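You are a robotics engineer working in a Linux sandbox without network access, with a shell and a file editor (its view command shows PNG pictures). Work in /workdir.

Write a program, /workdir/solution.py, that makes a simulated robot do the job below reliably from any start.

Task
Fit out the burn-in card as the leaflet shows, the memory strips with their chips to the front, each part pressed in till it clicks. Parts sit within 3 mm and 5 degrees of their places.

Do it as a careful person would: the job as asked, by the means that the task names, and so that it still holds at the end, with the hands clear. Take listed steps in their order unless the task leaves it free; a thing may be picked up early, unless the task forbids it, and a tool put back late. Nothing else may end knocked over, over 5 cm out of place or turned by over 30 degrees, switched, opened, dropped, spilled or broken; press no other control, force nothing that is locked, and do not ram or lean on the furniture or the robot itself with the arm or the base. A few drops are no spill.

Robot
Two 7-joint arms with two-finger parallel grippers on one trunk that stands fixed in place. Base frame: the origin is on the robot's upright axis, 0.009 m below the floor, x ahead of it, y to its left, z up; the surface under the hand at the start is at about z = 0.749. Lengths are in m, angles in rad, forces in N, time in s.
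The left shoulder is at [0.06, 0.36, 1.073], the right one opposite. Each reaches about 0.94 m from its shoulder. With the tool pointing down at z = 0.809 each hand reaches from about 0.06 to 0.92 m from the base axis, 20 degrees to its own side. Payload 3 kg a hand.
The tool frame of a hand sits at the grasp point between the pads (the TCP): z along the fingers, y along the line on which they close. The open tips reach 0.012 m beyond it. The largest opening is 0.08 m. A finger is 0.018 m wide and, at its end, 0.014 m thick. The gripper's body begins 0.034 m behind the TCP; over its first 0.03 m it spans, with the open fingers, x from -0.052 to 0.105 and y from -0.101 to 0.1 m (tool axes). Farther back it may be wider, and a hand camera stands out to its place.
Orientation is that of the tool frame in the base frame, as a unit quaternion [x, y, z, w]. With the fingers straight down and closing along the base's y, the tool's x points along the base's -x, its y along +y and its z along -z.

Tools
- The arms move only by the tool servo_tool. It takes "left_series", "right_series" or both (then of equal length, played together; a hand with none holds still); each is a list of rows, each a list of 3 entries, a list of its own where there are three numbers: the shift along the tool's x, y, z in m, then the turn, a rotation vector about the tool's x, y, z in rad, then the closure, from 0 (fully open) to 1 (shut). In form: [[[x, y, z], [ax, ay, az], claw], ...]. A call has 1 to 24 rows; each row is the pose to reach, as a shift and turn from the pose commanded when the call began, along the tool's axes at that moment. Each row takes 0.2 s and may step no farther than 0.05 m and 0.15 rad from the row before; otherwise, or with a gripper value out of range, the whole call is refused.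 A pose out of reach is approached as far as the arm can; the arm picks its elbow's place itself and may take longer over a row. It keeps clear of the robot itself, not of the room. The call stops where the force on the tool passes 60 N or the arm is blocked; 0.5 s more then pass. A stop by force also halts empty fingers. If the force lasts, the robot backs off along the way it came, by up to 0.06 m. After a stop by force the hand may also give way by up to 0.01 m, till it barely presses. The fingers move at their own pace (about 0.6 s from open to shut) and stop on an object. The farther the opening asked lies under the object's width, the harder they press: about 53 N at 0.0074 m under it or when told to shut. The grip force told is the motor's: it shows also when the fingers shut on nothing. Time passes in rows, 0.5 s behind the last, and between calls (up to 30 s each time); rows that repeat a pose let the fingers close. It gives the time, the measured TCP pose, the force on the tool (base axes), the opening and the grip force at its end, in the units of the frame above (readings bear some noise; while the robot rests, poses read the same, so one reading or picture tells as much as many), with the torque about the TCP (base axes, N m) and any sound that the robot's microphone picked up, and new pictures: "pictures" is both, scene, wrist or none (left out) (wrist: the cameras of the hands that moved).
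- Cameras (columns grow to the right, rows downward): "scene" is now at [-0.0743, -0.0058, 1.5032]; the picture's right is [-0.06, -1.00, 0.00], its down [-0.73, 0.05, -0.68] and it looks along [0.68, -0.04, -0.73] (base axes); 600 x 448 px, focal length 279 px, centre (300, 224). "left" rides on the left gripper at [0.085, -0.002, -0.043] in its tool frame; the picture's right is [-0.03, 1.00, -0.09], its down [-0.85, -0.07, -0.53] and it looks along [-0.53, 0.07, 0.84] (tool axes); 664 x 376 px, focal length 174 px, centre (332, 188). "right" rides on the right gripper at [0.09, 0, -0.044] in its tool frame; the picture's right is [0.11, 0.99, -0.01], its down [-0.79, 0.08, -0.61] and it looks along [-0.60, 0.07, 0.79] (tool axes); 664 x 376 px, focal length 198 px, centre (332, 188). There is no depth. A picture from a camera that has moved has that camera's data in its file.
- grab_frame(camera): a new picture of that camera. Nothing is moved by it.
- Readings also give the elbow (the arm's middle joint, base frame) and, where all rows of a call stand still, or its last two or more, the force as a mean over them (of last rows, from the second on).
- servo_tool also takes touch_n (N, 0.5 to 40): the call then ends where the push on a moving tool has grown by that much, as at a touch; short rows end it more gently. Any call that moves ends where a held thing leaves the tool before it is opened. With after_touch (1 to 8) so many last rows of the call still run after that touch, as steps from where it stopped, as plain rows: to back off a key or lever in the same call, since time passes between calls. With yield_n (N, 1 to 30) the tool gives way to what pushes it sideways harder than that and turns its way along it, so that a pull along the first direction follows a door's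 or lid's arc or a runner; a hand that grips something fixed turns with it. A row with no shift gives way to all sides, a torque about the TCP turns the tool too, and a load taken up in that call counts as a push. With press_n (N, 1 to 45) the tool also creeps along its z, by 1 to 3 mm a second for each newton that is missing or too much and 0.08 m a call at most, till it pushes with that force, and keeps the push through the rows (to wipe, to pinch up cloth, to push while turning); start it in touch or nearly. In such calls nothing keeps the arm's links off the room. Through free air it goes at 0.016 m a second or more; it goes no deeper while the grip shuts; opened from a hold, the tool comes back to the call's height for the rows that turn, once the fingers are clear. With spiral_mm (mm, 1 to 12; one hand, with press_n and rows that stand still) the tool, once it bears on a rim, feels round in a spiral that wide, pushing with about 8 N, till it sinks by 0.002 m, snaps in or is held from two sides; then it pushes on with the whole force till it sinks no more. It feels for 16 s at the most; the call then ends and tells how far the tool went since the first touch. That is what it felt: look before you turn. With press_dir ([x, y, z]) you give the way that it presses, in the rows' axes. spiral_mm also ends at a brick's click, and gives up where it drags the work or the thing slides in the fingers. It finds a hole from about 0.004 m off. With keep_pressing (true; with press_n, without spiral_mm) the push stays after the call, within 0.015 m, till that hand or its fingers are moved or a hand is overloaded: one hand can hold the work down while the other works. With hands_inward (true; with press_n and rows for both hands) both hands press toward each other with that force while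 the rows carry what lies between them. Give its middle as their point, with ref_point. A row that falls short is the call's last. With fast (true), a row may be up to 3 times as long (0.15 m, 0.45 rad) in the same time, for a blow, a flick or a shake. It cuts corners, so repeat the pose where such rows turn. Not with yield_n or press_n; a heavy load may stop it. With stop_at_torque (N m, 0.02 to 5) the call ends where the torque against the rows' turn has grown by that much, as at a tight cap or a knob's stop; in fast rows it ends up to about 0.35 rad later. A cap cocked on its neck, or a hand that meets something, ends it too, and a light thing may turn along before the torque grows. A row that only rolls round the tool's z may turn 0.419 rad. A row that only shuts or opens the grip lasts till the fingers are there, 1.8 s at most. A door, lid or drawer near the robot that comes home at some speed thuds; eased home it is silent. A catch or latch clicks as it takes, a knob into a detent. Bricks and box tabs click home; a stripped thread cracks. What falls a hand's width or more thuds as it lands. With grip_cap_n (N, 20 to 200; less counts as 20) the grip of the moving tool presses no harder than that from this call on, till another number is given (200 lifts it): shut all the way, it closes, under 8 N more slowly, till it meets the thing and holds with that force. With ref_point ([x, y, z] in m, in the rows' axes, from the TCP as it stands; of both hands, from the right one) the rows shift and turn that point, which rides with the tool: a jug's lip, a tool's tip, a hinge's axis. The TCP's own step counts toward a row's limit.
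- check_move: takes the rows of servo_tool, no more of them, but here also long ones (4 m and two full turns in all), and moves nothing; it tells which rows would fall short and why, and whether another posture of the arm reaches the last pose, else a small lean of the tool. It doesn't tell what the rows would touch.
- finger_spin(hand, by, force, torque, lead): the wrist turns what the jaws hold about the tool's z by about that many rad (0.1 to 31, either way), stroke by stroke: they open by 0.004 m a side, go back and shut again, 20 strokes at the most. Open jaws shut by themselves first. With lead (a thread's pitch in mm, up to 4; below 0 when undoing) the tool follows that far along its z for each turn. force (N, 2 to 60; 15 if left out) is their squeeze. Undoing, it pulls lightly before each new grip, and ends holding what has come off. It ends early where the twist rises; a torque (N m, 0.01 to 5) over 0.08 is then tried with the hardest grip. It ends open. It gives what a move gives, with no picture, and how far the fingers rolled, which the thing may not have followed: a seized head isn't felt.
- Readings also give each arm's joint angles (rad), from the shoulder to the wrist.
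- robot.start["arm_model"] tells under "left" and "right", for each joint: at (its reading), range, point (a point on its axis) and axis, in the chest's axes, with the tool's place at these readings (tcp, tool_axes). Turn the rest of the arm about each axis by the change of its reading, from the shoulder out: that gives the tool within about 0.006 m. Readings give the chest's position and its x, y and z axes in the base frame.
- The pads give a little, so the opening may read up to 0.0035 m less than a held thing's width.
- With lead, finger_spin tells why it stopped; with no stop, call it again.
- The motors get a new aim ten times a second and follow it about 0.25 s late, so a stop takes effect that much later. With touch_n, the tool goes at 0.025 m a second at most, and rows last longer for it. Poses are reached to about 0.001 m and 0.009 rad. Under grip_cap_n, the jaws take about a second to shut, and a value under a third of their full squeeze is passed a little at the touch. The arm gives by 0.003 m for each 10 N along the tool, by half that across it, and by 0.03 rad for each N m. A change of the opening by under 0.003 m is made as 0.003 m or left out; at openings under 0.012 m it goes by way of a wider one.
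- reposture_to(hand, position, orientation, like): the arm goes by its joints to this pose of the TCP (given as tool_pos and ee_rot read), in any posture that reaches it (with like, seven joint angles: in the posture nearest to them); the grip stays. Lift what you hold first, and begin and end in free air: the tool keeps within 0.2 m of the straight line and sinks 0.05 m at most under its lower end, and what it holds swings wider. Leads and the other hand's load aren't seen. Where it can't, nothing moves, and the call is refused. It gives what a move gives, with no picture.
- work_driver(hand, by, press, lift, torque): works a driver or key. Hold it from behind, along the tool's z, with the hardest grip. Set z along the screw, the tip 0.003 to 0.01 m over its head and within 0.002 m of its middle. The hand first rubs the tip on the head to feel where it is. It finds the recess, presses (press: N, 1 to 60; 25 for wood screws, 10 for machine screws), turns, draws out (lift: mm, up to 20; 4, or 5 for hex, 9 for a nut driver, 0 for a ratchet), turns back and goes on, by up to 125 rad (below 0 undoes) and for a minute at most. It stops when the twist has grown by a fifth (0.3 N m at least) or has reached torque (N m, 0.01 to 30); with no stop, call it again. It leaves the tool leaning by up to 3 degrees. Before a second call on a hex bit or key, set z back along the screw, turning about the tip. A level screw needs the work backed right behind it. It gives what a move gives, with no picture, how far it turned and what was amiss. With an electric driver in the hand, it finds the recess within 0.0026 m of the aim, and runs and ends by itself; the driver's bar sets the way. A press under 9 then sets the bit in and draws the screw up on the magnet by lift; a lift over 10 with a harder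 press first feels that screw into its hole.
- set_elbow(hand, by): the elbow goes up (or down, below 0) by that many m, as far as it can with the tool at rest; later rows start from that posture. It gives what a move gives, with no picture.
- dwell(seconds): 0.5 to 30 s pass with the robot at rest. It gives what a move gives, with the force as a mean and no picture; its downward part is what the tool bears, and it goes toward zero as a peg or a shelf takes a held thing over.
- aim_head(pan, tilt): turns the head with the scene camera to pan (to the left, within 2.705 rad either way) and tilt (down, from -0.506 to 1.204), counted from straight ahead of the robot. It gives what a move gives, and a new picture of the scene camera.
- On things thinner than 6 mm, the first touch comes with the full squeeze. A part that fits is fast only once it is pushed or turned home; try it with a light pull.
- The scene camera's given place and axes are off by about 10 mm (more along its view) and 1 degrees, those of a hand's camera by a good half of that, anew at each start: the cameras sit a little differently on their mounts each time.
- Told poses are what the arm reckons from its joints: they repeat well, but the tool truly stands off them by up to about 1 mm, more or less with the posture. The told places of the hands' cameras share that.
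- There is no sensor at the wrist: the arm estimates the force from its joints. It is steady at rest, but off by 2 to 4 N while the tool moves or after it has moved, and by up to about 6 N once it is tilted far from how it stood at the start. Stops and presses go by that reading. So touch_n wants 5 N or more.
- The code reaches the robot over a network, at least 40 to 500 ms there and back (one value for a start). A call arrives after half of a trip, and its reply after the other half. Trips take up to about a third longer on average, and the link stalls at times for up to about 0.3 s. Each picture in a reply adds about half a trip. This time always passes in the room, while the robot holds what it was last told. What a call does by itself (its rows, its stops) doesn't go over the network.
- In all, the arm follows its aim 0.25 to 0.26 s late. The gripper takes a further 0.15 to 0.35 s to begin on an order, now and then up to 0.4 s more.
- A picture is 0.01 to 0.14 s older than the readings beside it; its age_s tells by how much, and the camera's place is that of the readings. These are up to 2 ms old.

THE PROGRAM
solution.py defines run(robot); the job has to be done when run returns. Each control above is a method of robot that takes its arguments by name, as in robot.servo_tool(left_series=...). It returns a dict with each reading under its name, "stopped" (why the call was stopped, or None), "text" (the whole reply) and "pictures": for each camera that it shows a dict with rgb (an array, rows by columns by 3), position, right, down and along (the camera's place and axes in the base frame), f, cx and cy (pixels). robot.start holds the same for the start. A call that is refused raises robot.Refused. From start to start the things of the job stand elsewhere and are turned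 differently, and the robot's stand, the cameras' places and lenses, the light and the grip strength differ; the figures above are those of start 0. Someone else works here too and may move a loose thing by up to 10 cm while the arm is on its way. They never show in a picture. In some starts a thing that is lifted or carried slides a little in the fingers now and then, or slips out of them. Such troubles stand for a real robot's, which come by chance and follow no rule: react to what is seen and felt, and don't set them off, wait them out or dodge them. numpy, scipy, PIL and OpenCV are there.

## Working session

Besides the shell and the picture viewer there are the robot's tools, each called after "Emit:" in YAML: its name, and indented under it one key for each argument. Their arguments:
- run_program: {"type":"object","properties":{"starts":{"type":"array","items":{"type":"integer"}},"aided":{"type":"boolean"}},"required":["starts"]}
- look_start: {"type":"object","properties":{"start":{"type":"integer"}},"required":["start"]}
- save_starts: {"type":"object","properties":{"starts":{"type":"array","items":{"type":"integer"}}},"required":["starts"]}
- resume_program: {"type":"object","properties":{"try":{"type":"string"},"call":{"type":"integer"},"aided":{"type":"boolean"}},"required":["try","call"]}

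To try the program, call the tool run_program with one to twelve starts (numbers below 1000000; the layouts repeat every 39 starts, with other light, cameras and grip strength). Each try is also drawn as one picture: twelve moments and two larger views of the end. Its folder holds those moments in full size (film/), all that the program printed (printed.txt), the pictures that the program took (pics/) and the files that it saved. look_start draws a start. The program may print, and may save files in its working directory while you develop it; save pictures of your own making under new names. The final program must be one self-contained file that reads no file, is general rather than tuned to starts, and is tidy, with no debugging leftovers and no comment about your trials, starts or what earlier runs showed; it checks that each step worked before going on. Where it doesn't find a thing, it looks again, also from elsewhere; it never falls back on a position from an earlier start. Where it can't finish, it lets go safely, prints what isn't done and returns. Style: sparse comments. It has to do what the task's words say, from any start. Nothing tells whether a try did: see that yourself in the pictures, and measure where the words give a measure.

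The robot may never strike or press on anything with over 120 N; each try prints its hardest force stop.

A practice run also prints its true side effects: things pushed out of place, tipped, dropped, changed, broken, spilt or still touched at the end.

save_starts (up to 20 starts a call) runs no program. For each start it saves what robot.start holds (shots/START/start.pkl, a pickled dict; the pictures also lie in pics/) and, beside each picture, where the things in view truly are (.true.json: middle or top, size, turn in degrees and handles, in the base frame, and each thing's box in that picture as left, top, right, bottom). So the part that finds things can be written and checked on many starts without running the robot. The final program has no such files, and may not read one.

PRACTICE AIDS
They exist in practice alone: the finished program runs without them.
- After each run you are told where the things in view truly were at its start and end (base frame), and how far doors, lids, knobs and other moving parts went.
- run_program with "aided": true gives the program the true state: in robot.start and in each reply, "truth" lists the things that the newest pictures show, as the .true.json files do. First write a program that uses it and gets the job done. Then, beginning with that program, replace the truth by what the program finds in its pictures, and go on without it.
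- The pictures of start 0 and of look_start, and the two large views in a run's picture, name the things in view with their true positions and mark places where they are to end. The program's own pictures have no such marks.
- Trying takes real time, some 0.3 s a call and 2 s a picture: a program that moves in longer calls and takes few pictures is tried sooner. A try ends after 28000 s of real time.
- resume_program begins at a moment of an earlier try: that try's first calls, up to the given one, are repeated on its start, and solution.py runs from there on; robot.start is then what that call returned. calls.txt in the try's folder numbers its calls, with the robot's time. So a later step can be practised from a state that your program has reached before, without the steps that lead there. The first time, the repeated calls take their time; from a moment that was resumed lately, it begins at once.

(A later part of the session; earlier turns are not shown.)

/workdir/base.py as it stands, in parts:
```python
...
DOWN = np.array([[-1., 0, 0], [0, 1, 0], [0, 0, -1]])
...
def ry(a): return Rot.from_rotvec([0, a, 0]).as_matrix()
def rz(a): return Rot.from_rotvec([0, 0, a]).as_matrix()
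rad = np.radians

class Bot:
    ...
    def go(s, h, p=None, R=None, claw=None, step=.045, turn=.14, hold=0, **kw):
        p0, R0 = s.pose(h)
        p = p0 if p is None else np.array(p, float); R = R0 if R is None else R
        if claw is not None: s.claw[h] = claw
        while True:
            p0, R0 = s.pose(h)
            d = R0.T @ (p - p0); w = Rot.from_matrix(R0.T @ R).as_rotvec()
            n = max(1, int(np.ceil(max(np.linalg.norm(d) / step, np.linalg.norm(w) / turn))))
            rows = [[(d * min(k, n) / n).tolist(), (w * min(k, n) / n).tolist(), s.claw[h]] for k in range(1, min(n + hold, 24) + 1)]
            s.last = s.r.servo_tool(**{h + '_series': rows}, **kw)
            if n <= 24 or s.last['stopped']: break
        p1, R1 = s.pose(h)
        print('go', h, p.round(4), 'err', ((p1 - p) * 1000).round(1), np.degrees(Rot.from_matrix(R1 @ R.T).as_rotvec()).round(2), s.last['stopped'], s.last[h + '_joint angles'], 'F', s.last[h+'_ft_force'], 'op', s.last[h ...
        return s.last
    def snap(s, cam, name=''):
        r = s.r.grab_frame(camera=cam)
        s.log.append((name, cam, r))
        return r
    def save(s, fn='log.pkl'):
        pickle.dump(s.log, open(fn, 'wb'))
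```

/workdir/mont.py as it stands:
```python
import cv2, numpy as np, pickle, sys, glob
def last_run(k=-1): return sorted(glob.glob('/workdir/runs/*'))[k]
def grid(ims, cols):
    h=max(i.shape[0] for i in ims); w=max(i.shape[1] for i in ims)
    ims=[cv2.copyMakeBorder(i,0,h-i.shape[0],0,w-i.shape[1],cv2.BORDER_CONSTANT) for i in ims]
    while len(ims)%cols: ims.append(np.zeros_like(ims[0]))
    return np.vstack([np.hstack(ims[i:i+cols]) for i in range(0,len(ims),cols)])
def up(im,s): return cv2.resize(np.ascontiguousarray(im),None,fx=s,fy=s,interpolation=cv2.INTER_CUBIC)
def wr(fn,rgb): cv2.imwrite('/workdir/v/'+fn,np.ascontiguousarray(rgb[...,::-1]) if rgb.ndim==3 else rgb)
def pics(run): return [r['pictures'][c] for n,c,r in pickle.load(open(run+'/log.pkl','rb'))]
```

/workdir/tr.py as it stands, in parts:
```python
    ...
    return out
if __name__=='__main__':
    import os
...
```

```bash
cd /workdir; R=$(ls -d runs/* | tail -1); grep -B1 TILT $R/printed.txt | cut -c1-260 | grep -v '^--'; python3 -c "
from mont import *
P=pics(last_run())
g=lambda im:(255*(im/255.)**.7).astype(np.uint8)
wr('a.png',grid([g(p['rgb'][::-1,::-1]) for p in P[:3]]+[P[3]['rgb']],2))
"
```

```text
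go right [ 0.4  -0.25  0.74] err [ 0.7 -0.3 21.9] [-0.08  0.08  0.08] stopped in row 11 (right hand): the force on the tool changed by as much as was asked; the commanded pose now lies on the row's line, as far along as the tool got [0.291, 0.305, 0.005, 2.798
TILT 0 [ 0.4007 -0.2503  0.7619] 0.1
go right [ 0.4  -0.25  0.74] err [ 0.2  0.6 23.7] [-0.21  0.    0.  ] stopped in row 12 (right hand): the force on the tool changed by as much as was asked; the commanded pose now lies on the row's line, as far along as the tool got [0.443, 0.311, -0.03, 2.677
TILT 15 [ 0.4002 -0.2494  0.7637] 14.8
go right [ 0.4  -0.25  0.74] err [-0.4 -0.4 24.5] [-0.08  0.04  0.18] stopped in row 11 (right hand): the force on the tool changed by as much as was asked; the commanded pose now lies on the row's line, as far along as the tool got [0.449, 0.311, -0.195, 2.66
TILT 30 [ 0.3996 -0.2504  0.7645] 29.9
go right [ 0.4  -0.25  0.74] err [ 0.6 -0.3 24.4] [ 0.08 -0.    0.  ] stopped in row 11 (right hand): the force on the tool changed by as much as was asked; the commanded pose now lies on the row's line, as far along as the tool got [0.353, 0.37, -0.264, 2.641
TILT 45 [ 0.4006 -0.2503  0.7644] 45.1
go right [ 0.4  -0.25  0.74] err [-0.6 -0.2 26.2] [-0.09  0.18  0.  ] stopped in row 11 (right hand): the force on the tool changed by as much as was asked; the commanded pose now lies on the row's line, as far along as the tool got [0.271, 0.433, -0.283, 2.61
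TILT 55 [ 0.3994 -0.2502  0.7662] 54.9
go right [ 0.4  -0.25  0.74] err [ 0.4  0.3 33.8] [-0.42  0.04 -0.07] stopped in row 11 (right hand): the force on the tool changed by as much as was asked; the commanded pose now lies on the row's line, as far along as the tool got [0.209, 0.464, -0.283, 2.59
TILT 62 [ 0.4004 -0.2497  0.7738] 61.6
go right [ 0.4  -0.25  0.74] err [-0.2  0.1 41.1] [ 0.14 -0.13 -0.38] stopped in row 10 (right hand): the force on the tool changed by as much as was asked; the commanded pose now lies on the row's line, as far along as the tool got [0.148, 0.501, -0.274, 2.57
TILT 68 [ 0.3998 -0.2499  0.7811] 68.1
go right [ 0.4  -0.25  0.74] err [ 0.1  0.4 47.2] [0.08 0.08 0.16] stopped in row 9 (right hand): the force on the tool changed by as much as was asked; the commanded pose now lies on the row's line, as far along as the tool got [0.091, 0.545, -0.262, 2.538, 1
TILT 74 [ 0.4001 -0.2496  0.7872] 74.1
go right [ 0.4  -0.25  0.74] err [ 0.3  0.1 52.7] [-0.15  0.16 -0.19] stopped in row 8 (right hand): the force on the tool changed by as much as was asked; the commanded pose now lies on the row's line, as far along as the tool got [0.038, 0.588, -0.244, 2.51,
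TILT 80 [ 0.4003 -0.2499  0.7927] 79.8
go right [ 0.4  -0.25  0.74] err [ 0.   0.1 61.9] [ 0.11 -0.11  0.  ] stopped in row 8 (right hand): the force on the tool changed by as much as was asked; the commanded pose now lies on the row's line, as far along as the tool got [-0.045, 0.681, -0.211, 2.44
TILT 90 [ 0.4    -0.2499  0.8019] 90.1
go right [ 0.4  -0.25  0.74] err [ 0.7  0.8 24.5] [0.23 0.15 0.06] stopped in row 12 (right hand): the force on the tool changed by as much as was asked; the commanded pose now lies on the row's line, as far along as the tool got [0.218, 0.363, -0.136, 2.639, 
TILT 45 [ 0.4007 -0.2492  0.7645] 45.2
go right [ 0.4  -0.25  0.74] err [ 0.4 -0.2 22.9] [-0.06  0.01  0.08] stopped in row 12 (right hand): the force on the tool passed its limit at 60 N (the readings are from after the stop); the commanded pose is now the measured one [-1.515, -0.668, 2.208, 2.66
TILT -10 [ 0.4004 -0.2502  0.7629] 10.1
go right [ 0.4  -0.25  0.74] err [ 0.7  0.6 23.7] [-0.11 -0.09 -0.07] stopped in row 12 (right hand): the force on the tool changed by as much as was asked; the commanded pose now lies on the row's line, as far along as the tool got [-1.391, -0.789, 2.152, 2.6
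TILT -20 [ 0.4007 -0.2494  0.7637] 20.1
go right [ 0.4  -0.25  0.74] err [-0.2  0.2 24.3] [-0.1   0.06 -0.1 ] stopped in row 12 (right hand): the force on the tool changed by as much as was asked; the commanded pose now lies on the row's line, as far along as the tool got [-1.292, -0.925, 2.112, 2.6
TILT -30 [ 0.3998 -0.2498  0.7643] 30.1
go right [ 0.4  -0.25  0.74] err [-0.6  0.1 32.7] [0.08 0.03 0.33] stopped in row 11 (right hand): the force on the tool changed by as much as was asked; the commanded pose now lies on the row's line, as far along as the tool got [-1.204, -1.044, 2.073, 2.557,
TILT -40 [ 0.3994 -0.2499  0.7727] 39.9
```

View /workdir/v/a.png

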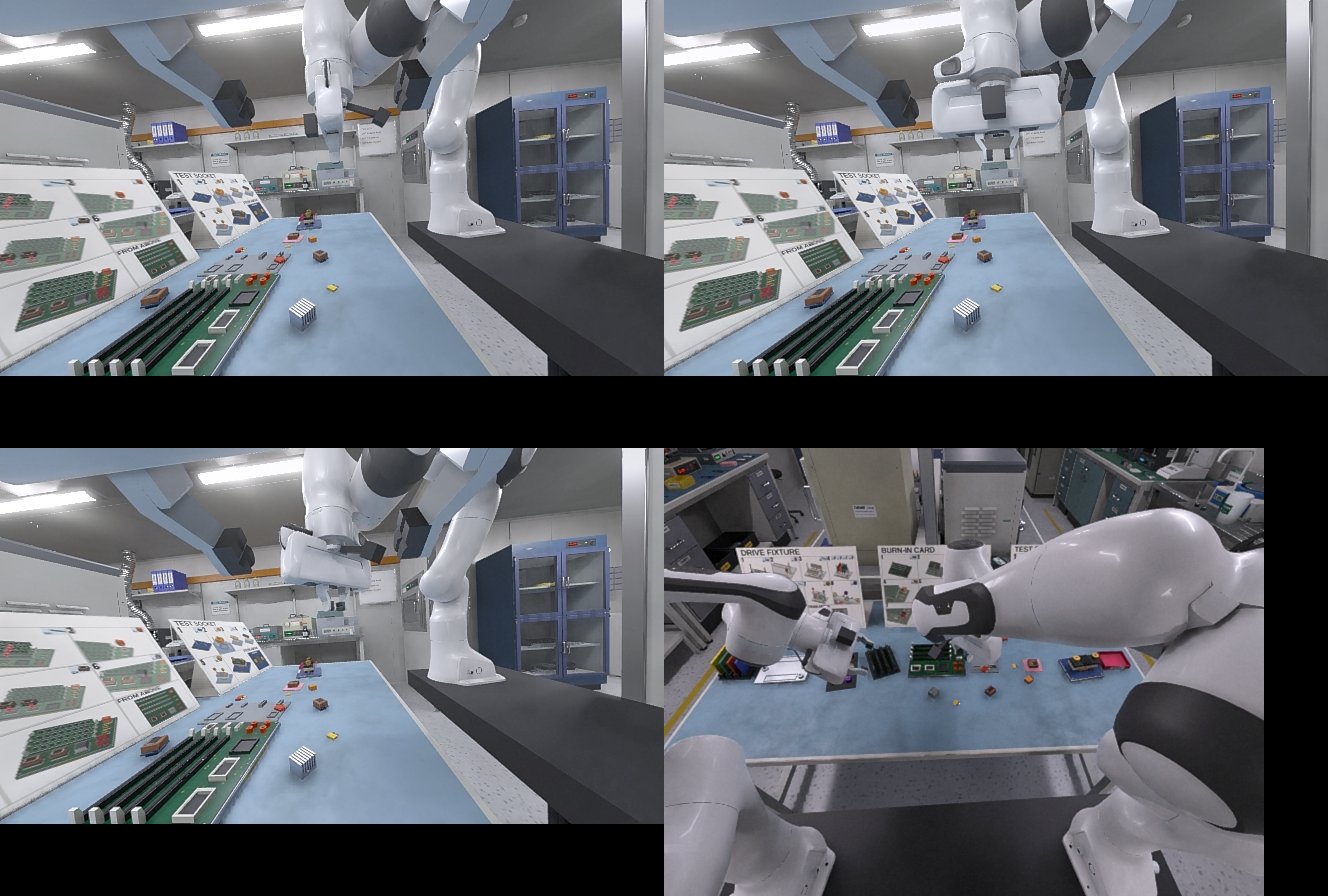

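```bash
cd /workdir; cat >> base.py <<'E'

def tool(az, t):
    """tool x heads along azimuth az; t>0 puts the camera on top"""
    return rz(rad(az)) @ ry(-rad(t)) @ np.diag([1., -1, -1])

def view(target, az, t, D):
    R = tool(az, t)
    return np.array(target) - R @ (np.array([.087, 0, -.043]) + D * np.array([-.56, 0, .83])), R
E
sed -i "s/^        print('go'/        if VERB: print('go'/; s/^rad = np.radians/rad = np.radians; VERB = False/" base.py
cat base.py > solution.py; cat >> solution.py <<'E'

def run(robot):
    b = Bot(robot)
    def shot(h, name, target, az, t, D):
        p, R = view(target, az, t, D)
        b.go(h, p, R)
        b.snap(h, name)
        b.log[-1][2]['state'] = b.last
    card = [.673, .032, .765]
    b.go('left', [0.4, 0.45, 1.05], DOWN)
    for az, t, D, off in [(180, 0, .24, 0), (180, -20, .22, 0), (130, 10, .2, 0), (100, 30, .2, 0), (100, 0, .17, 0), (180, 0, .15, 0), (230, 0, .2, 0), (270, -20, .22, 0), (270, 10, .2, 0), (320, 20, .2, 0), (360, 34, .24, 0), (360, 10, .2, 0)]:
        shot('right', 'card', card, az, t, D)
    for dx in (-.06, .06):
        for dy in (-.07, .0, .06):
            shot('right', 'card', np.add(card, [dx, dy, 0]), 360, 34, .11)
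    for x in (.63, .69, .76):
        shot('right', 'plug', [x, -.135, .755], 360, 34, .13)
    for az, t in ((360, 10), (270, -10), (180, -10), (100, 0)):
        shot('right', 'plug', [.69, -.135, .755], az, t, .18)
    for n, x, y in (('flash', .51, -.148), ('sink', .514, .044), ('fuse', .473, -.03), ('relay', .557, -.293), ('link', .778, -.24)):
        b.go('right', [x, y, .86], tool(120, 0))
        for az, t in ((120, 0), (180, -15), (240, -15), (300, 0), (360, 10), (360, 34)):
            shot('right', n, [x, y, .757], az, t, .115 if t > 0 else .125)
        b.go('right', [x, y, .86], tool(240, 0))
    b.go('right', [0.4, -0.45, 1.05], DOWN)
    for az, t, D in [(180, 0, .24), (240, 10, .2), (120, 0, .2), (90, -20, .22), (0, 34, .2)]:
        shot('left', 'card', card, az, t, D)
    for az, t, D in [(0, 34, .2), (20, 10, .17), (110, 0, .17), (110, -10, .19), (200, -10, .18), (200, 10, .16), (270, 0, .17)]:
        shot('left', 'rack', [.677, .238, .765], az, t, D)
    b.save()
E
```

```text
(no output)
```

Emit:
run_program:
  starts: [0]
  aided: true

```text
start 0: the program ran to its end; ended at 190 s after 146 calls; force stops 0; side effects: none; picture: runs/004_start0/film.png
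truly, at the start (base frame, m): memory strip middle [0.664, 0.273, 0.771], turned -159.0 degrees; memory strip middle [0.672, 0.25, 0.771], turned -159.0 degrees; memory strip middle [0.681, 0.228, 0.771], turned -159.0 degrees; memory strip middle [0.689, 0.206, 0.771], turned -159.0 degrees; flash carrier middle [0.51, -0.148, 0.76], turned 131.0 degrees; flash carrier middle [0.805, -0.007, 0.76], turned 112.0 degrees; heat sink middle [0.514, 0.044, 0.76], turned 142.0 degrees; orange relay middle [0.557, -0.293, 0.757], turned -146.0 degrees; blade fuse middle [0.63, -0.255, 0.751], turned -171.0 degrees; blade fuse middle [0.473, -0.03, 0.751], turned 144.0 degrees; bias link middle [0.778, -0.24, 0.754], turned 98.0 degrees; bias link middle [0.612, -0.144, 0.76], turned 146.0 degrees; cube sensor middle [0.583, 0.339, 0.767], turned -82.0 degrees; round sensor middle [0.575, 0.392, 0.77], turned -82.0 degrees; clamp thumb nut middle [0.642, 0.345, 0.764], turned -82.0 degrees; memory strip holder middle [0.677, 0.238, 0.757], turned -69.0 degrees
truly, at the end (base frame, m): memory strip middle [0.668, 0.295, 0.771], turned -170.0 degrees; memory strip middle [0.672, 0.271, 0.771], turned -170.0 degrees; memory strip middle [0.678, 0.248, 0.771], turned -170.0 degrees; memory strip middle [0.681, 0.225, 0.771], turned -170.0 degrees; flash carrier middle [0.51, -0.148, 0.76], turned 131.0 degrees; flash carrier middle [0.805, -0.007, 0.76], turned 112.0 degrees; heat sink middle [0.514, 0.044, 0.76], turned 142.0 degrees; orange relay middle [0.557, -0.293, 0.757], turned -146.0 degrees; blade fuse middle [0.63, -0.255, 0.751], turned -171.0 degrees; blade fuse middle [0.473, -0.03, 0.751], turned 144.0 degrees; bias link middle [0.778, -0.24, 0.754],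 turned 98.0 degrees; bias link middle [0.612, -0.144, 0.76], turned 146.0 degrees; memory strip holder middle [0.675, 0.259, 0.757], turned -80.0 degrees; spacer sleeve middle [0.704, 0.354, 0.792], turned -82.0 degrees; clamp thumb nut middle [0.642, 0.345, 0.764], turned -82.0 degrees; burn-in card middle [0.668, 0.1, 0.766], turned -82.0 degrees
```

```bash
cd /workdir; python3 -c "
from mont import *
L=pickle.load(open(last_run()+'/log.pkl','rb'))
seen={}
for n,c,r in L:
    for t in r['truth']: seen[t['name']]=t
for k,t in seen.items(): print({a:b for a,b in t.items() if a!='box'})
print(len(L))
"
```

```text
{'name': 'memory strip', 'centre': [0.681, 0.225, 0.771], 'size': [0.132, 0.003, 0.031], 'yaw': -170.0, 'tilt': 3, 'foot_top_z': [0.755, 0.786]}
{'name': 'flash carrier', 'centre': [0.51, -0.148, 0.76], 'size': [0.034, 0.028, 0.022], 'yaw': 131.0, 'tilt': 0, 'foot_top_z': [0.749, 0.771]}
{'name': 'heat sink', 'centre': [0.514, 0.044, 0.76], 'size': [0.028, 0.028, 0.022], 'yaw': 142.0, 'tilt': 0, 'foot_top_z': [0.749, 0.771]}
{'name': 'orange relay', 'centre': [0.557, -0.293, 0.757], 'size': [0.023, 0.016, 0.029], 'yaw': -146.0, 'tilt': 90, 'foot_top_z': [0.749, 0.765]}
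{'name': 'blade fuse', 'centre': [0.473, -0.03, 0.751], 'size': [0.019, 0.005, 0.019], 'yaw': 144.0, 'tilt': 87, 'foot_top_z': [0.748, 0.755]}
{'name': 'bias link', 'centre': [0.612, -0.144, 0.76], 'size': [0.029, 0.009, 0.028], 'yaw': 146.0, 'tilt': 90, 'foot_top_z': [0.755, 0.764]}
{'name': 'burn-in card', 'centre': [0.668, 0.1, 0.766], 'size': [0.208, 0.169, 0.033], 'yaw': -82.0, 'tilt': 0, 'foot_top_z': [0.749, 0.783]}
{'name': 'plug holder', 'centre': [0.701, -0.143, 0.757], 'size': [0.105, 0.198, 0.015], 'yaw': -92.0, 'tilt': 0, 'foot_top_z': [0.749, 0.765]}
{'name': 'memory strip holder', 'centre': [0.675, 0.259, 0.757], 'size': [0.099, 0.155, 0.016], 'yaw': -80.0, 'tilt': 0, 'foot_top_z': [0.749, 0.766]}
{'name': 'round sensor', 'centre': [0.575, 0.392, 0.77], 'size': [0.018, 0.018, 0.029], 'yaw': -82.0, 'tilt': 0, 'foot_top_z': [0.755, 0.784]}
{'name': 'cube sensor', 'centre': [0.583, 0.339, 0.767], 'size': [0.017, 0.017, 0.023], 'yaw': -82.0, 'tilt': 0, 'foot_top_z': [0.755, 0.779]}
{'name': 'burn-in card leaflet', 'centre': [0.978, 0.028, 0.889], 'size': [0.441, 0.202, 0.279], 'yaw': -91.0, 'tilt': 0, 'foot_top_z': [0.749, 1.028]}
{'name': 'scorched contact block', 'centre': [0.629, -0.322, 0.762], 'size': [0.034, 0.034, 0.015], 'yaw': -91.0, 'tilt': 0, 'foot_top_z': [0.755, 0.77]}
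{'name': 'spare part pad', 'centre': [0.634, -0.322, 0.752], 'size': [0.064, 0.064, 0.006], 'yaw': -91.0, 'tilt': 0, 'foot_top_z': [0.749, 0.755]}
{'name': 'clamp thumb nut', 'centre': [0.642, 0.345, 0.764], 'size': [0.025, 0.025, 0.018], 'yaw': -82.0, 'tilt': 0, 'foot_top_z': [0.755, 0.773]}
{'name': 'socket thumb nut', 'centre': [0.598, -0.46, 0.809], 'size': [0.022, 0.022, 0.018], 'yaw': -82.0, 'tilt': 0, 'foot_top_z': [0.8, 0.818]}
{'name': 'pressure plate', 'centre': [0.603, -0.496, 0.798], 'size': [0.095, 0.044, 0.016], 'yaw': -82.0, 'tilt': 0, 'foot_top_z': [0.79, 0.806]}
{'name': 'guide frame', 'centre': [0.603, -0.496, 0.784], 'size': [0.095, 0.044, 0.011], 'yaw': -82.0, 'tilt': 0, 'foot_top_z': [0.779, 0.79]}
{'name': 'test socket leaflet', 'centre': [0.97, -0.497, 0.889], 'size': [0.441, 0.202, 0.279], 'yaw': -91.0, 'tilt': 0, 'foot_top_z': [0.749, 1.028]}
{'name': 'spacer sleeve', 'centre': [0.696, 0.41, 0.792], 'size': [0.018, 0.018, 0.073], 'yaw': -82.0, 'tilt': 0, 'foot_top_z': [0.755, 0.828]}
{'name': 'peg board', 'centre': [0.638, 0.373, 0.76], 'size': [0.1, 0.18, 0.022], 'yaw': -82.0, 'tilt': 0, 'foot_top_z': [0.749, 0.771]}
67
```

```bash
cd /workdir; python3 -c "
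from mont import *
L=pickle.load(open(last_run()+'/log.pkl','rb'))
for i,(n,c,r) in enumerate(L):
    s=r['state']
    print(i,n,c,s['time_s'],s[c+'_tool_pos'],r['pictures'][c]['position'].round(3),s[c+'_ft_force'],[(t['centre'][:2],t['yaw']) for t in r['truth'] if t['name'] in('burn-in card',)], (s['stopped'] or '')[:50]) if i<26 or i>56 else 0
P=pics(last_run())
wr('a.png',grid([cv2.resize(p['rgb'],None,fx=.5,fy=.5,interpolation=cv2.INTER_AREA) for p in P[:25]],5))
"
```

```text
0 card right 3.7 [0.626, 0.032, 0.9219] [0.537 0.033 0.966] [-0.2, -1.3, 0.2] [([0.673, 0.032], -91.0)] 
1 card right 5.2 [0.5911, 0.0322, 0.884] [0.492 0.033 0.895] [1.7, 0.4, 0.8] [([0.673, 0.032], -91.0)] 
2 card right 7.7 [0.6712, 0.0342, 0.8894] [0.621 0.097 0.949] [0.5, 0.1, 1.1] [([0.673, 0.032], -91.0)] 
3 card right 9.6 [0.6789, -0.0073, 0.8835] [0.671 0.046 0.967] [0.5, -0.1, 0.1] [([0.673, 0.032], -91.0)] 
4 card right 11.5 [0.6726, 0.0407, 0.8631] [0.658 0.128 0.909] [0.4, 0.3, 1.6] [([0.673, 0.032], -91.0)] 
5 card right 14.4 [0.6762, 0.0314, 0.8472] [0.587 0.033 0.892] [1.1, 1.5, 0.6] [([0.673, 0.032], -91.0)] 
6 card right 16.8 [0.6563, 0.0133, 0.8876] [ 0.598 -0.054  0.934] [0.1, -0.6, 1.1] [([0.673, 0.032], -91.0)] 
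7 card right 18.9 [0.6729, -0.0493, 0.8836] [ 0.672 -0.149  0.895] [0.1, 0.1, 1.0] [([0.673, 0.032], -91.0)] 
8 card right 20.7 [0.6732, 0.0287, 0.8907] [ 0.672 -0.052  0.95 ] [0.4, 0.6, -0.6] [([0.673, 0.032], -91.0)] 
9 card right 23.0 [0.659, 0.0434, 0.8885] [ 0.71  -0.001  0.962] [1.3, -0.1, -0.4] [([0.673, 0.032], -91.0)] 
10 card right 25.1 [0.6251, 0.0319, 0.9207] [0.674 0.03  1.008] [1.2, -0.8, -0.6] [([0.673, 0.032], -91.0)] 
11 card right 26.6 [0.6756, 0.0324, 0.891] [0.756 0.03  0.951] [1.1, 0.2, 2.0] [([0.673, 0.032], -91.0)] 
12 card right 28.4 [0.5652, -0.039, 0.791] [ 0.613 -0.04   0.877] [1.0, -0.6, 1.4] [([0.673, 0.032], -91.0)] 
13 card right 29.7 [0.5659, 0.0312, 0.7896] [0.614 0.031 0.877] [0.3, -0.1, -0.4] [([0.673, 0.032], -91.0)] 
14 card right 31.0 [0.5646, 0.093, 0.7913] [0.613 0.093 0.878] [1.9, -1.2, -0.1] [([0.673, 0.032], -91.0)] 
15 card right 32.7 [0.6859, -0.0369, 0.7904] [ 0.734 -0.04   0.877] [0.8, 0.3, -1.2] [([0.673, 0.032], -91.0)] 
16 card right 34.0 [0.6863, 0.0255, 0.7892] [0.735 0.026 0.877] [2.9, -10.3, -2.5] [([0.673, 0.039], -90.0)] 
17 card right 35.3 [0.6863, 0.0907, 0.7897] [0.734 0.091 0.877] [4.5, -10.7, -2.7] [([0.669, 0.101], -81.0)] 
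18 plug right 37.6 [0.5795, -0.1282, 0.8012] [ 0.628 -0.13   0.888] [0.6, -0.6, -0.5] [([0.668, 0.1], -82.0)] 
19 plug right 38.9 [0.6413, -0.135, 0.8006] [ 0.69  -0.136  0.888] [-0.1, -1.7, 0.7] [([0.668, 0.1], -82.0)] 
20 plug right 40.2 [0.7125, -0.1355, 0.8009] [ 0.761 -0.137  0.888] [1.4, 0.2, -0.2] [([0.668, 0.1], -82.0)] 
21 plug right 41.8 [0.6846, -0.1346, 0.8618] [ 0.764 -0.136  0.923] [0.2, 0.3, 0.5] [([0.668, 0.1], -82.0)] 
22 plug right 45.1 [0.691, -0.1676, 0.8584] [ 0.69  -0.263  0.888] [0.1, 1.1, 0.2] [([0.668, 0.1], -82.0)] 
23 plug right 48.4 [0.6573, -0.1347, 0.8567] [ 0.562 -0.134  0.886] [1.3, 0.3, 0.7] [([0.668, 0.1], -82.0)] 
24 plug right 51.5 [0.6881, -0.1208, 0.8618] [ 0.673 -0.033  0.907] [1.0, -0.3, 0.6] [([0.668, 0.1], -82.0)] 
25 flash right 54.7 [0.5182, -0.163, 0.8173] [ 0.474 -0.086  0.862] [-0.3, -1.2, 1.6] [([0.668, 0.1], -82.0)] 
57 card left 166.3 [0.6601, 0.0544, 0.8878] [0.617 0.126 0.93 ] [0.6, -1.3, -0.5] [([0.668, 0.1], -82.0)] 
58 card left 168.2 [0.6724, 0.1135, 0.8834] [0.67  0.207 0.894] [-0.4, -1.6, 0.5] [([0.668, 0.1], -82.0)] 
59 card left 171.7 [0.6255, 0.0309, 0.8813] [0.671 0.033 0.963] [1.6, -0.2, 1.7] [([0.668, 0.1], -82.0)] 
60 rack left 174.4 [0.6282, 0.2378, 0.8799] [0.674 0.24  0.962] [1.9, -1.5, 0.7] [([0.668, 0.1], -82.0)] 
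61 rack left 176.9 [0.6685, 0.2357, 0.8632] [0.738 0.263 0.92 ] [1.3, -0.3, -1.1] [] 
62 rack left 180.2 [0.6742, 0.2458, 0.8627] [0.644 0.324 0.905] [0.7, -1.2, -0.4] [] 
63 rack left 181.5 [0.6636, 0.2743, 0.8752] [0.631 0.359 0.903] [0.5, -0.3, 0.4] [] 
64 rack left 184.9 [0.6469, 0.2272, 0.8672] [0.563 0.194 0.895] [1.6, -0.1, -0.1] [([0.668, 0.1], -82.0)] 
65 rack left 186.6 [0.6888, 0.2423, 0.8535] [0.619 0.215 0.91 ] [1.7, -0.3, -0.3] [([0.668, 0.1], -82.0)] 
66 rack left 189.3 [0.6774, 0.2294, 0.8639] [0.68  0.146 0.906] [0.9, -0.8, -0.3] [([0.668, 0.1], -82.0)] 
```

View /workdir/v/a.png

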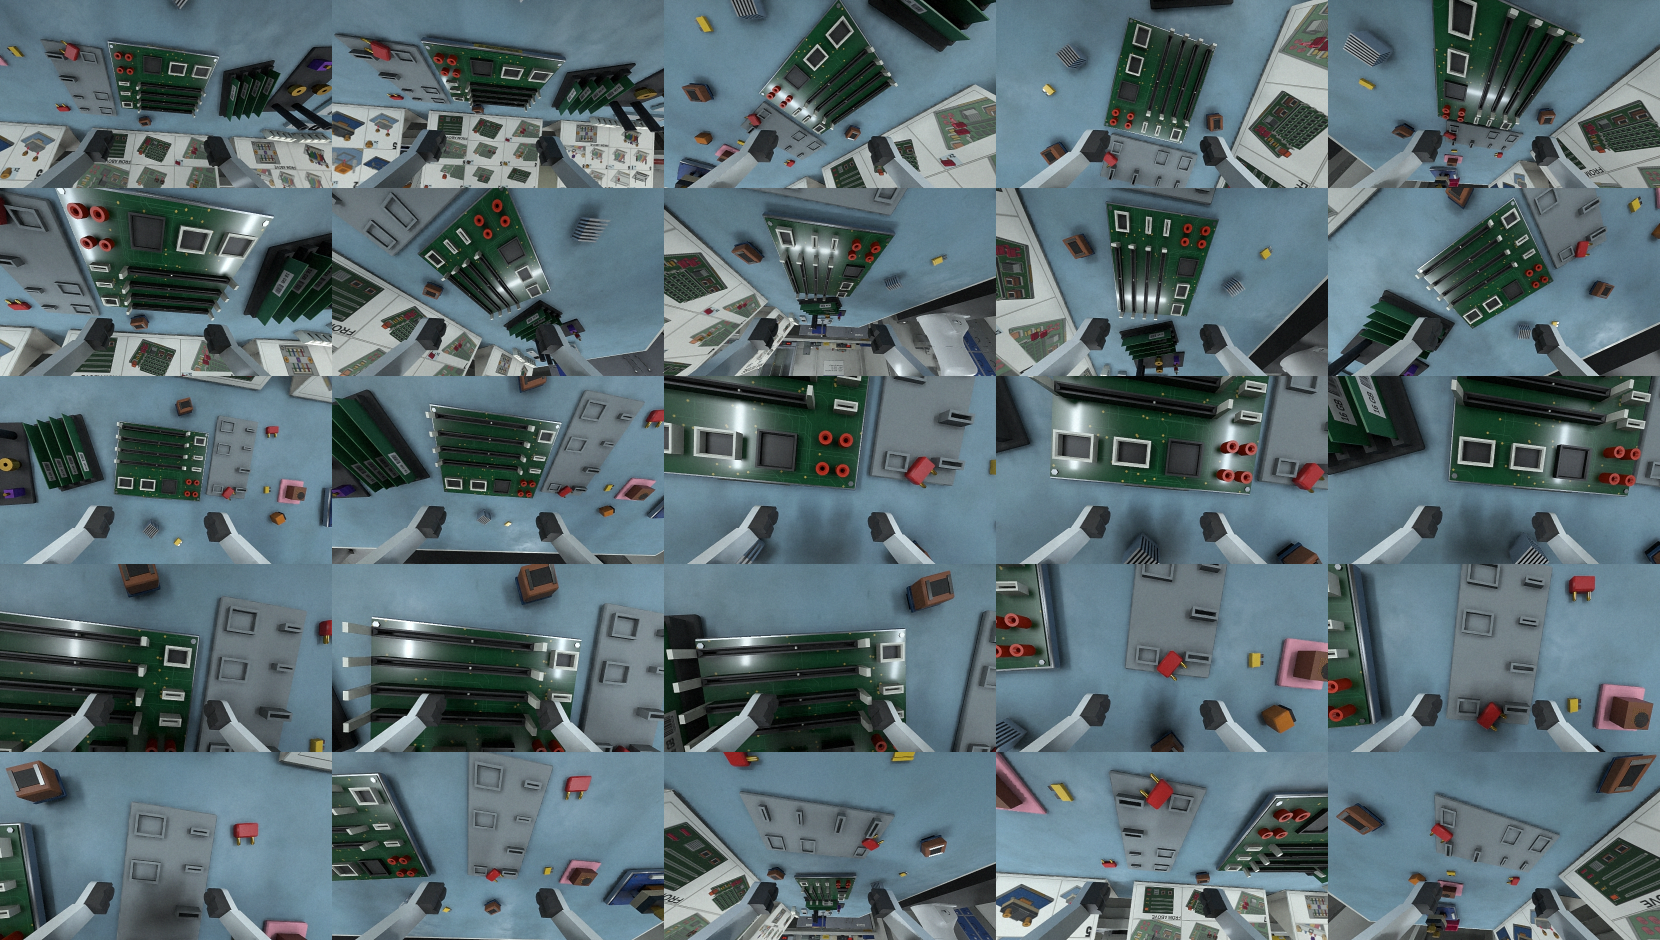

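```bash
cd /workdir; cat > cal0.py <<'E'
from mont import *
from base import *
from scipy.optimize import least_squares
L=pickle.load(open('runs/004_start0/log.pkl','rb'))
def camof(p,x=np.zeros(7)):
    R=np.array([p['right'],p['down'],p['along']]).T
    u,_,vt=np.linalg.svd(R); R=u@vt
    return p['position']+R@x[:3], R@Rot.from_rotvec(x[3:6]).as_matrix(), p['f']*(1+x[6])
def proj(p,X,x=np.zeros(7)):
    c,R,f=camof(p,x); Y=(X-c)@R
    return Y[...,:2]/np.maximum(Y[...,2:],1e-3)*f+[p['cx']-.5,p['cy']-.5]
if __name__=='__main__':
  out={}
  for hand,groups in (('right',[list(range(16)),list(range(18,55))]),('left',[list(range(55,67))])):
    P=[r['pictures'][c] for n,c,r in L]
    s=.0008; xs=np.arange(.4,.9,s); ys=np.arange(-.4,.45,s)
    G=np.stack(list(np.meshgrid(xs,ys,indexing='ij'))+[np.full((len(xs),len(ys)),.757)],-1)
    sift=cv2.SIFT_create(2500,contrastThreshold=.015); F={}
    for i in sum(groups,[]):
        uv=proj(P[i],G).astype(np.float32)
        o=cv2.remap(P[i]['rgb'],uv[...,0],uv[...,1],cv2.INTER_CUBIC)
        m=((uv[...,0]>8)&(uv[...,0]<656)&(uv[...,1]>8)&(uv[...,1]<250)).astype(np.uint8)
        k,d=sift.detectAndCompute(cv2.cvtColor(o,cv2.COLOR_RGB2GRAY),m)
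        q=np.array([a.pt for a in k])-.25; W=np.c_[xs[0]+q[:,1]*s,ys[0]+q[:,0]*s,np.full(len(q),.757)]
        F[i]=(W,proj(P[i],W),d)
    M=[]
    for g in groups:
      for i in g:
        for j in g:
            if j<=i: continue
            mm=cv2.BFMatcher().knnMatch(F[i][2],F[j][2],k=2)
            a=np.array([(m.queryIdx,m.trainIdx) for m,n in mm if m.distance<.65*n.distance and np.linalg.norm(F[i][0][m.queryIdx]-F[j][0][m.trainIdx])<.02])
            if len(a)>12: M.append((i,j,F[i][1][a[:,0]],F[j][1][a[:,1]]))
    print(len(M),sum(len(m[2]) for m in M))
    def res(x):
        C={i:camof(P[i],x) for i in F}; r=[]
        for i,j,a,b in M:
            def ray(k,u):
                n=(u-[331.5+x[8]*100,187.5+x[9]*100])/C[k][2]; n=n*(1+x[7]*(n**2).sum(1,keepdims=True))
                d=np.c_[n,np.ones(len(u))]@C[k][1].T; return d/np.linalg.norm(d,axis=1)[:,None]
            da,db=ray(i,a),ray(j,b); t=C[j][0]-C[i][0]
            r.append(190*(np.cross(da,db)@t)/np.sqrt((np.cross(da,t)**2).sum(1)+(np.cross(db,t)**2).sum(1)))
        return np.concatenate(r)
    for n in (10,7,6):
        x=np.zeros(n)
        for fs in (2,.4): x=least_squares(lambda y:res(np.r_[y,np.zeros(10-n)]),x,loss='cauchy',f_scale=fs,x_scale=.01).x
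        print(hand,n,(x*1000).round(2),np.median(abs(res(np.r_[x,np.zeros(10-n)]))))
    out[hand]=np.r_[x,0]
  pickle.dump(out,open('cal0.pkl','wb'))
E
time python3 cal0.py; cat > o.py <<'E'
from cal0 import *
cal=pickle.load(open('cal0.pkl','rb'))
def ortho(i,c,yaw,z,x0,x1,y0,y1,s=.2,tick=10):
    n,h,r=L[i];p=r['pictures'][h]
    X,Y=np.meshgrid(np.arange(x0,x1,s),np.arange(y1,y0,-s))
    G=np.stack([X/1000,Y/1000,0*X],-1)@rz(rad(yaw)).T+[c[0],c[1],z]
    uv=proj(p,G,cal[h]).astype(np.float32)
    o=cv2.remap((255*(p['rgb']/255.)**.6).astype(np.uint8),uv[...,0],uv[...,1],cv2.INTER_CUBIC)
    for x in range(int(np.ceil(x0/tick))*tick,x1,tick):
        cv2.putText(o,str(x),(int((x-x0)/s)-8,12),0,.4,(255,255,0))
        for y in range(int(np.ceil(y0/tick))*tick,y1,tick):
            cv2.drawMarker(o,(int((x-x0)/s),int((y1-y)/s)),(255,0,255),0,4)
            cv2.putText(o,str(y),(0,int((y1-y)/s)+4),0,.4,(255,255,0))
    return o
if __name__=='__main__':
    wr('a.png',ortho(3,(.673,.032),-91,.770,-110,110,-90,90,.16))
E
python3 o.py
```

```text
19 444
right 10 [-7.69 -2.44 14.66 -9.44  4.7  -7.8  -1.42  3.96  1.84  3.31] 0.18961760139396455
right 7 [-7.68 -2.24 14.02 -7.16  3.63 -7.16  0.63] 0.1972826347086236
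right 6 [-7.68 -2.23 14.08 -7.12  3.64 -7.15] 0.1970471069008065
9 200
left 10 [-5.1  -0.09 -5.24 -4.06 -7.73  2.61 -2.39 -0.06  1.76  8.01] 0.17799940763809097
left 7 [-5.28 -0.55 -5.08 -1.99 -7.89  2.32 -2.58] 0.18577678241318268
left 6 [-5.31 -0.5  -5.56 -1.75 -7.72  2.27] 0.1966159304169841
real	0m13.573s
user	0m15.017s
sys	0m1.491s
```

View /workdir/v/a.png

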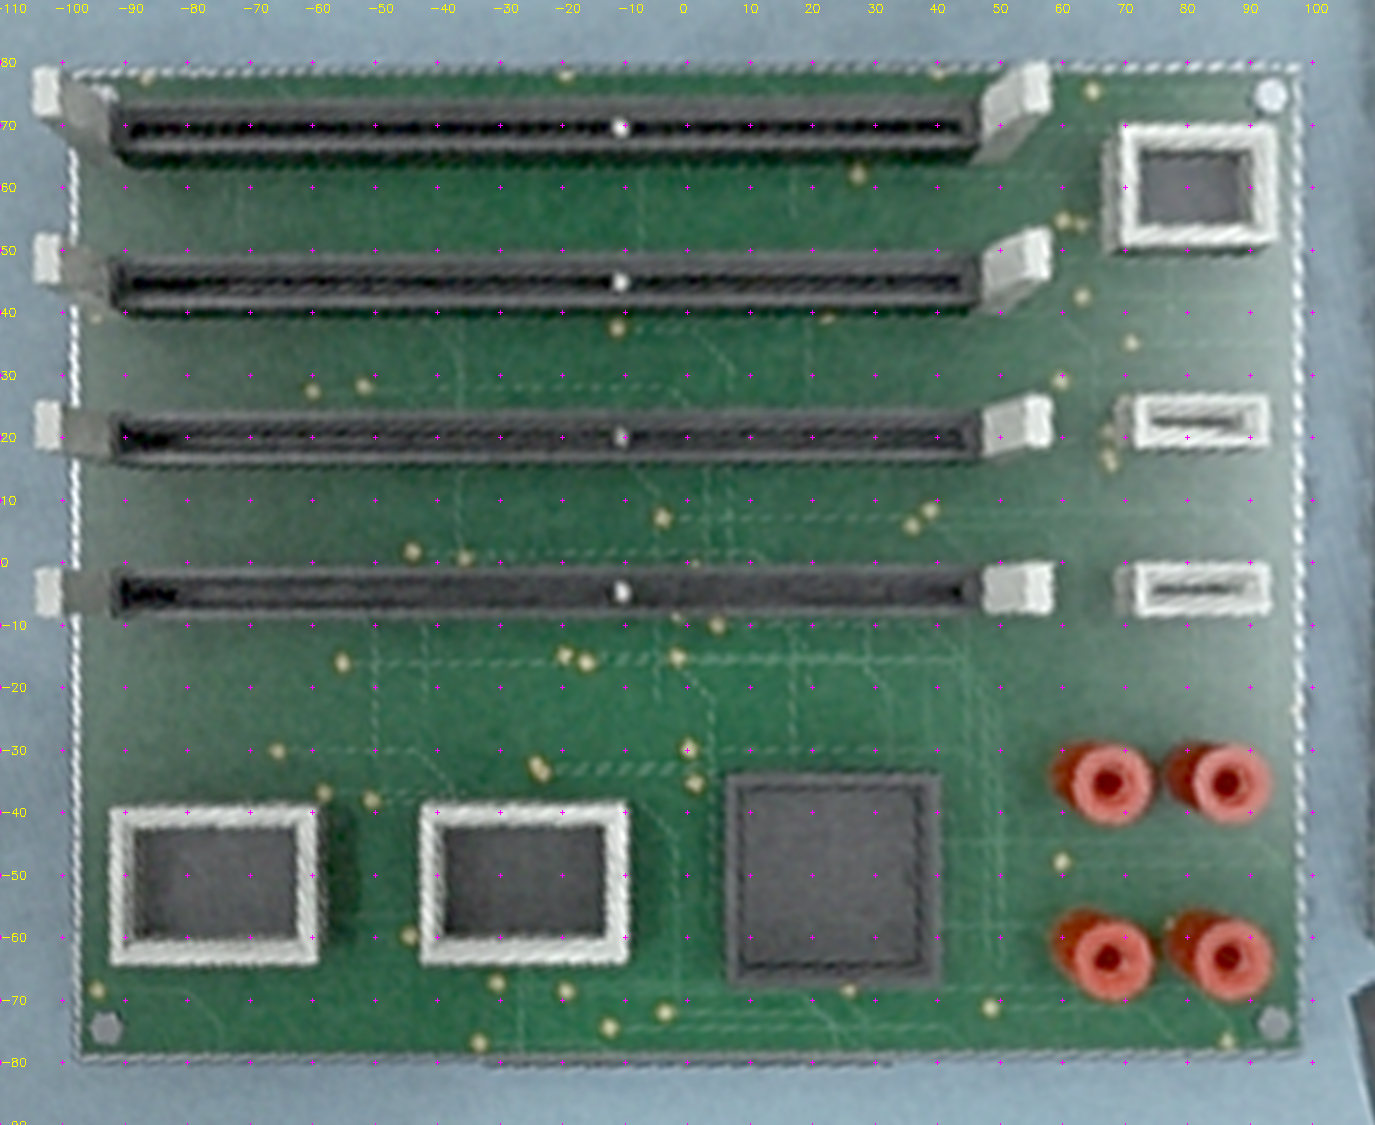

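```bash
cd /workdir; cat > t.py <<'E'
from o import *
ims=[]
for k,(x,y,z) in enumerate(((.51,-.148,.76),(.514,.044,.76),(.473,-.03,.751),(.557,-.293,.757),(.778,-.24,.754))):
    for i in range(25+6*k,31+6*k):
        p=L[i][2]['pictures']['right']; u,v=proj(p,np.array([x,y,z]),cal['right']).astype(int)
        r=40 if k!=2 else 25
        ims.append(up((255*(p['rgb'][v-r:v+r,u-r:u+r][::-1,::-1]/255.)**.7).astype(np.uint8),140/r))
wr('a.png',grid(ims,6))
g=lambda im:(255*(im/255.)**.6).astype(np.uint8)
wr('b.png',grid([up(g(L[i][2]['pictures']['left']['rgb'][::-1,::-1][60:320,150:510]),1.6) for i in (60,61,62,63,65,66)],3))
E
python3 t.py
```

```text
(no output)
```

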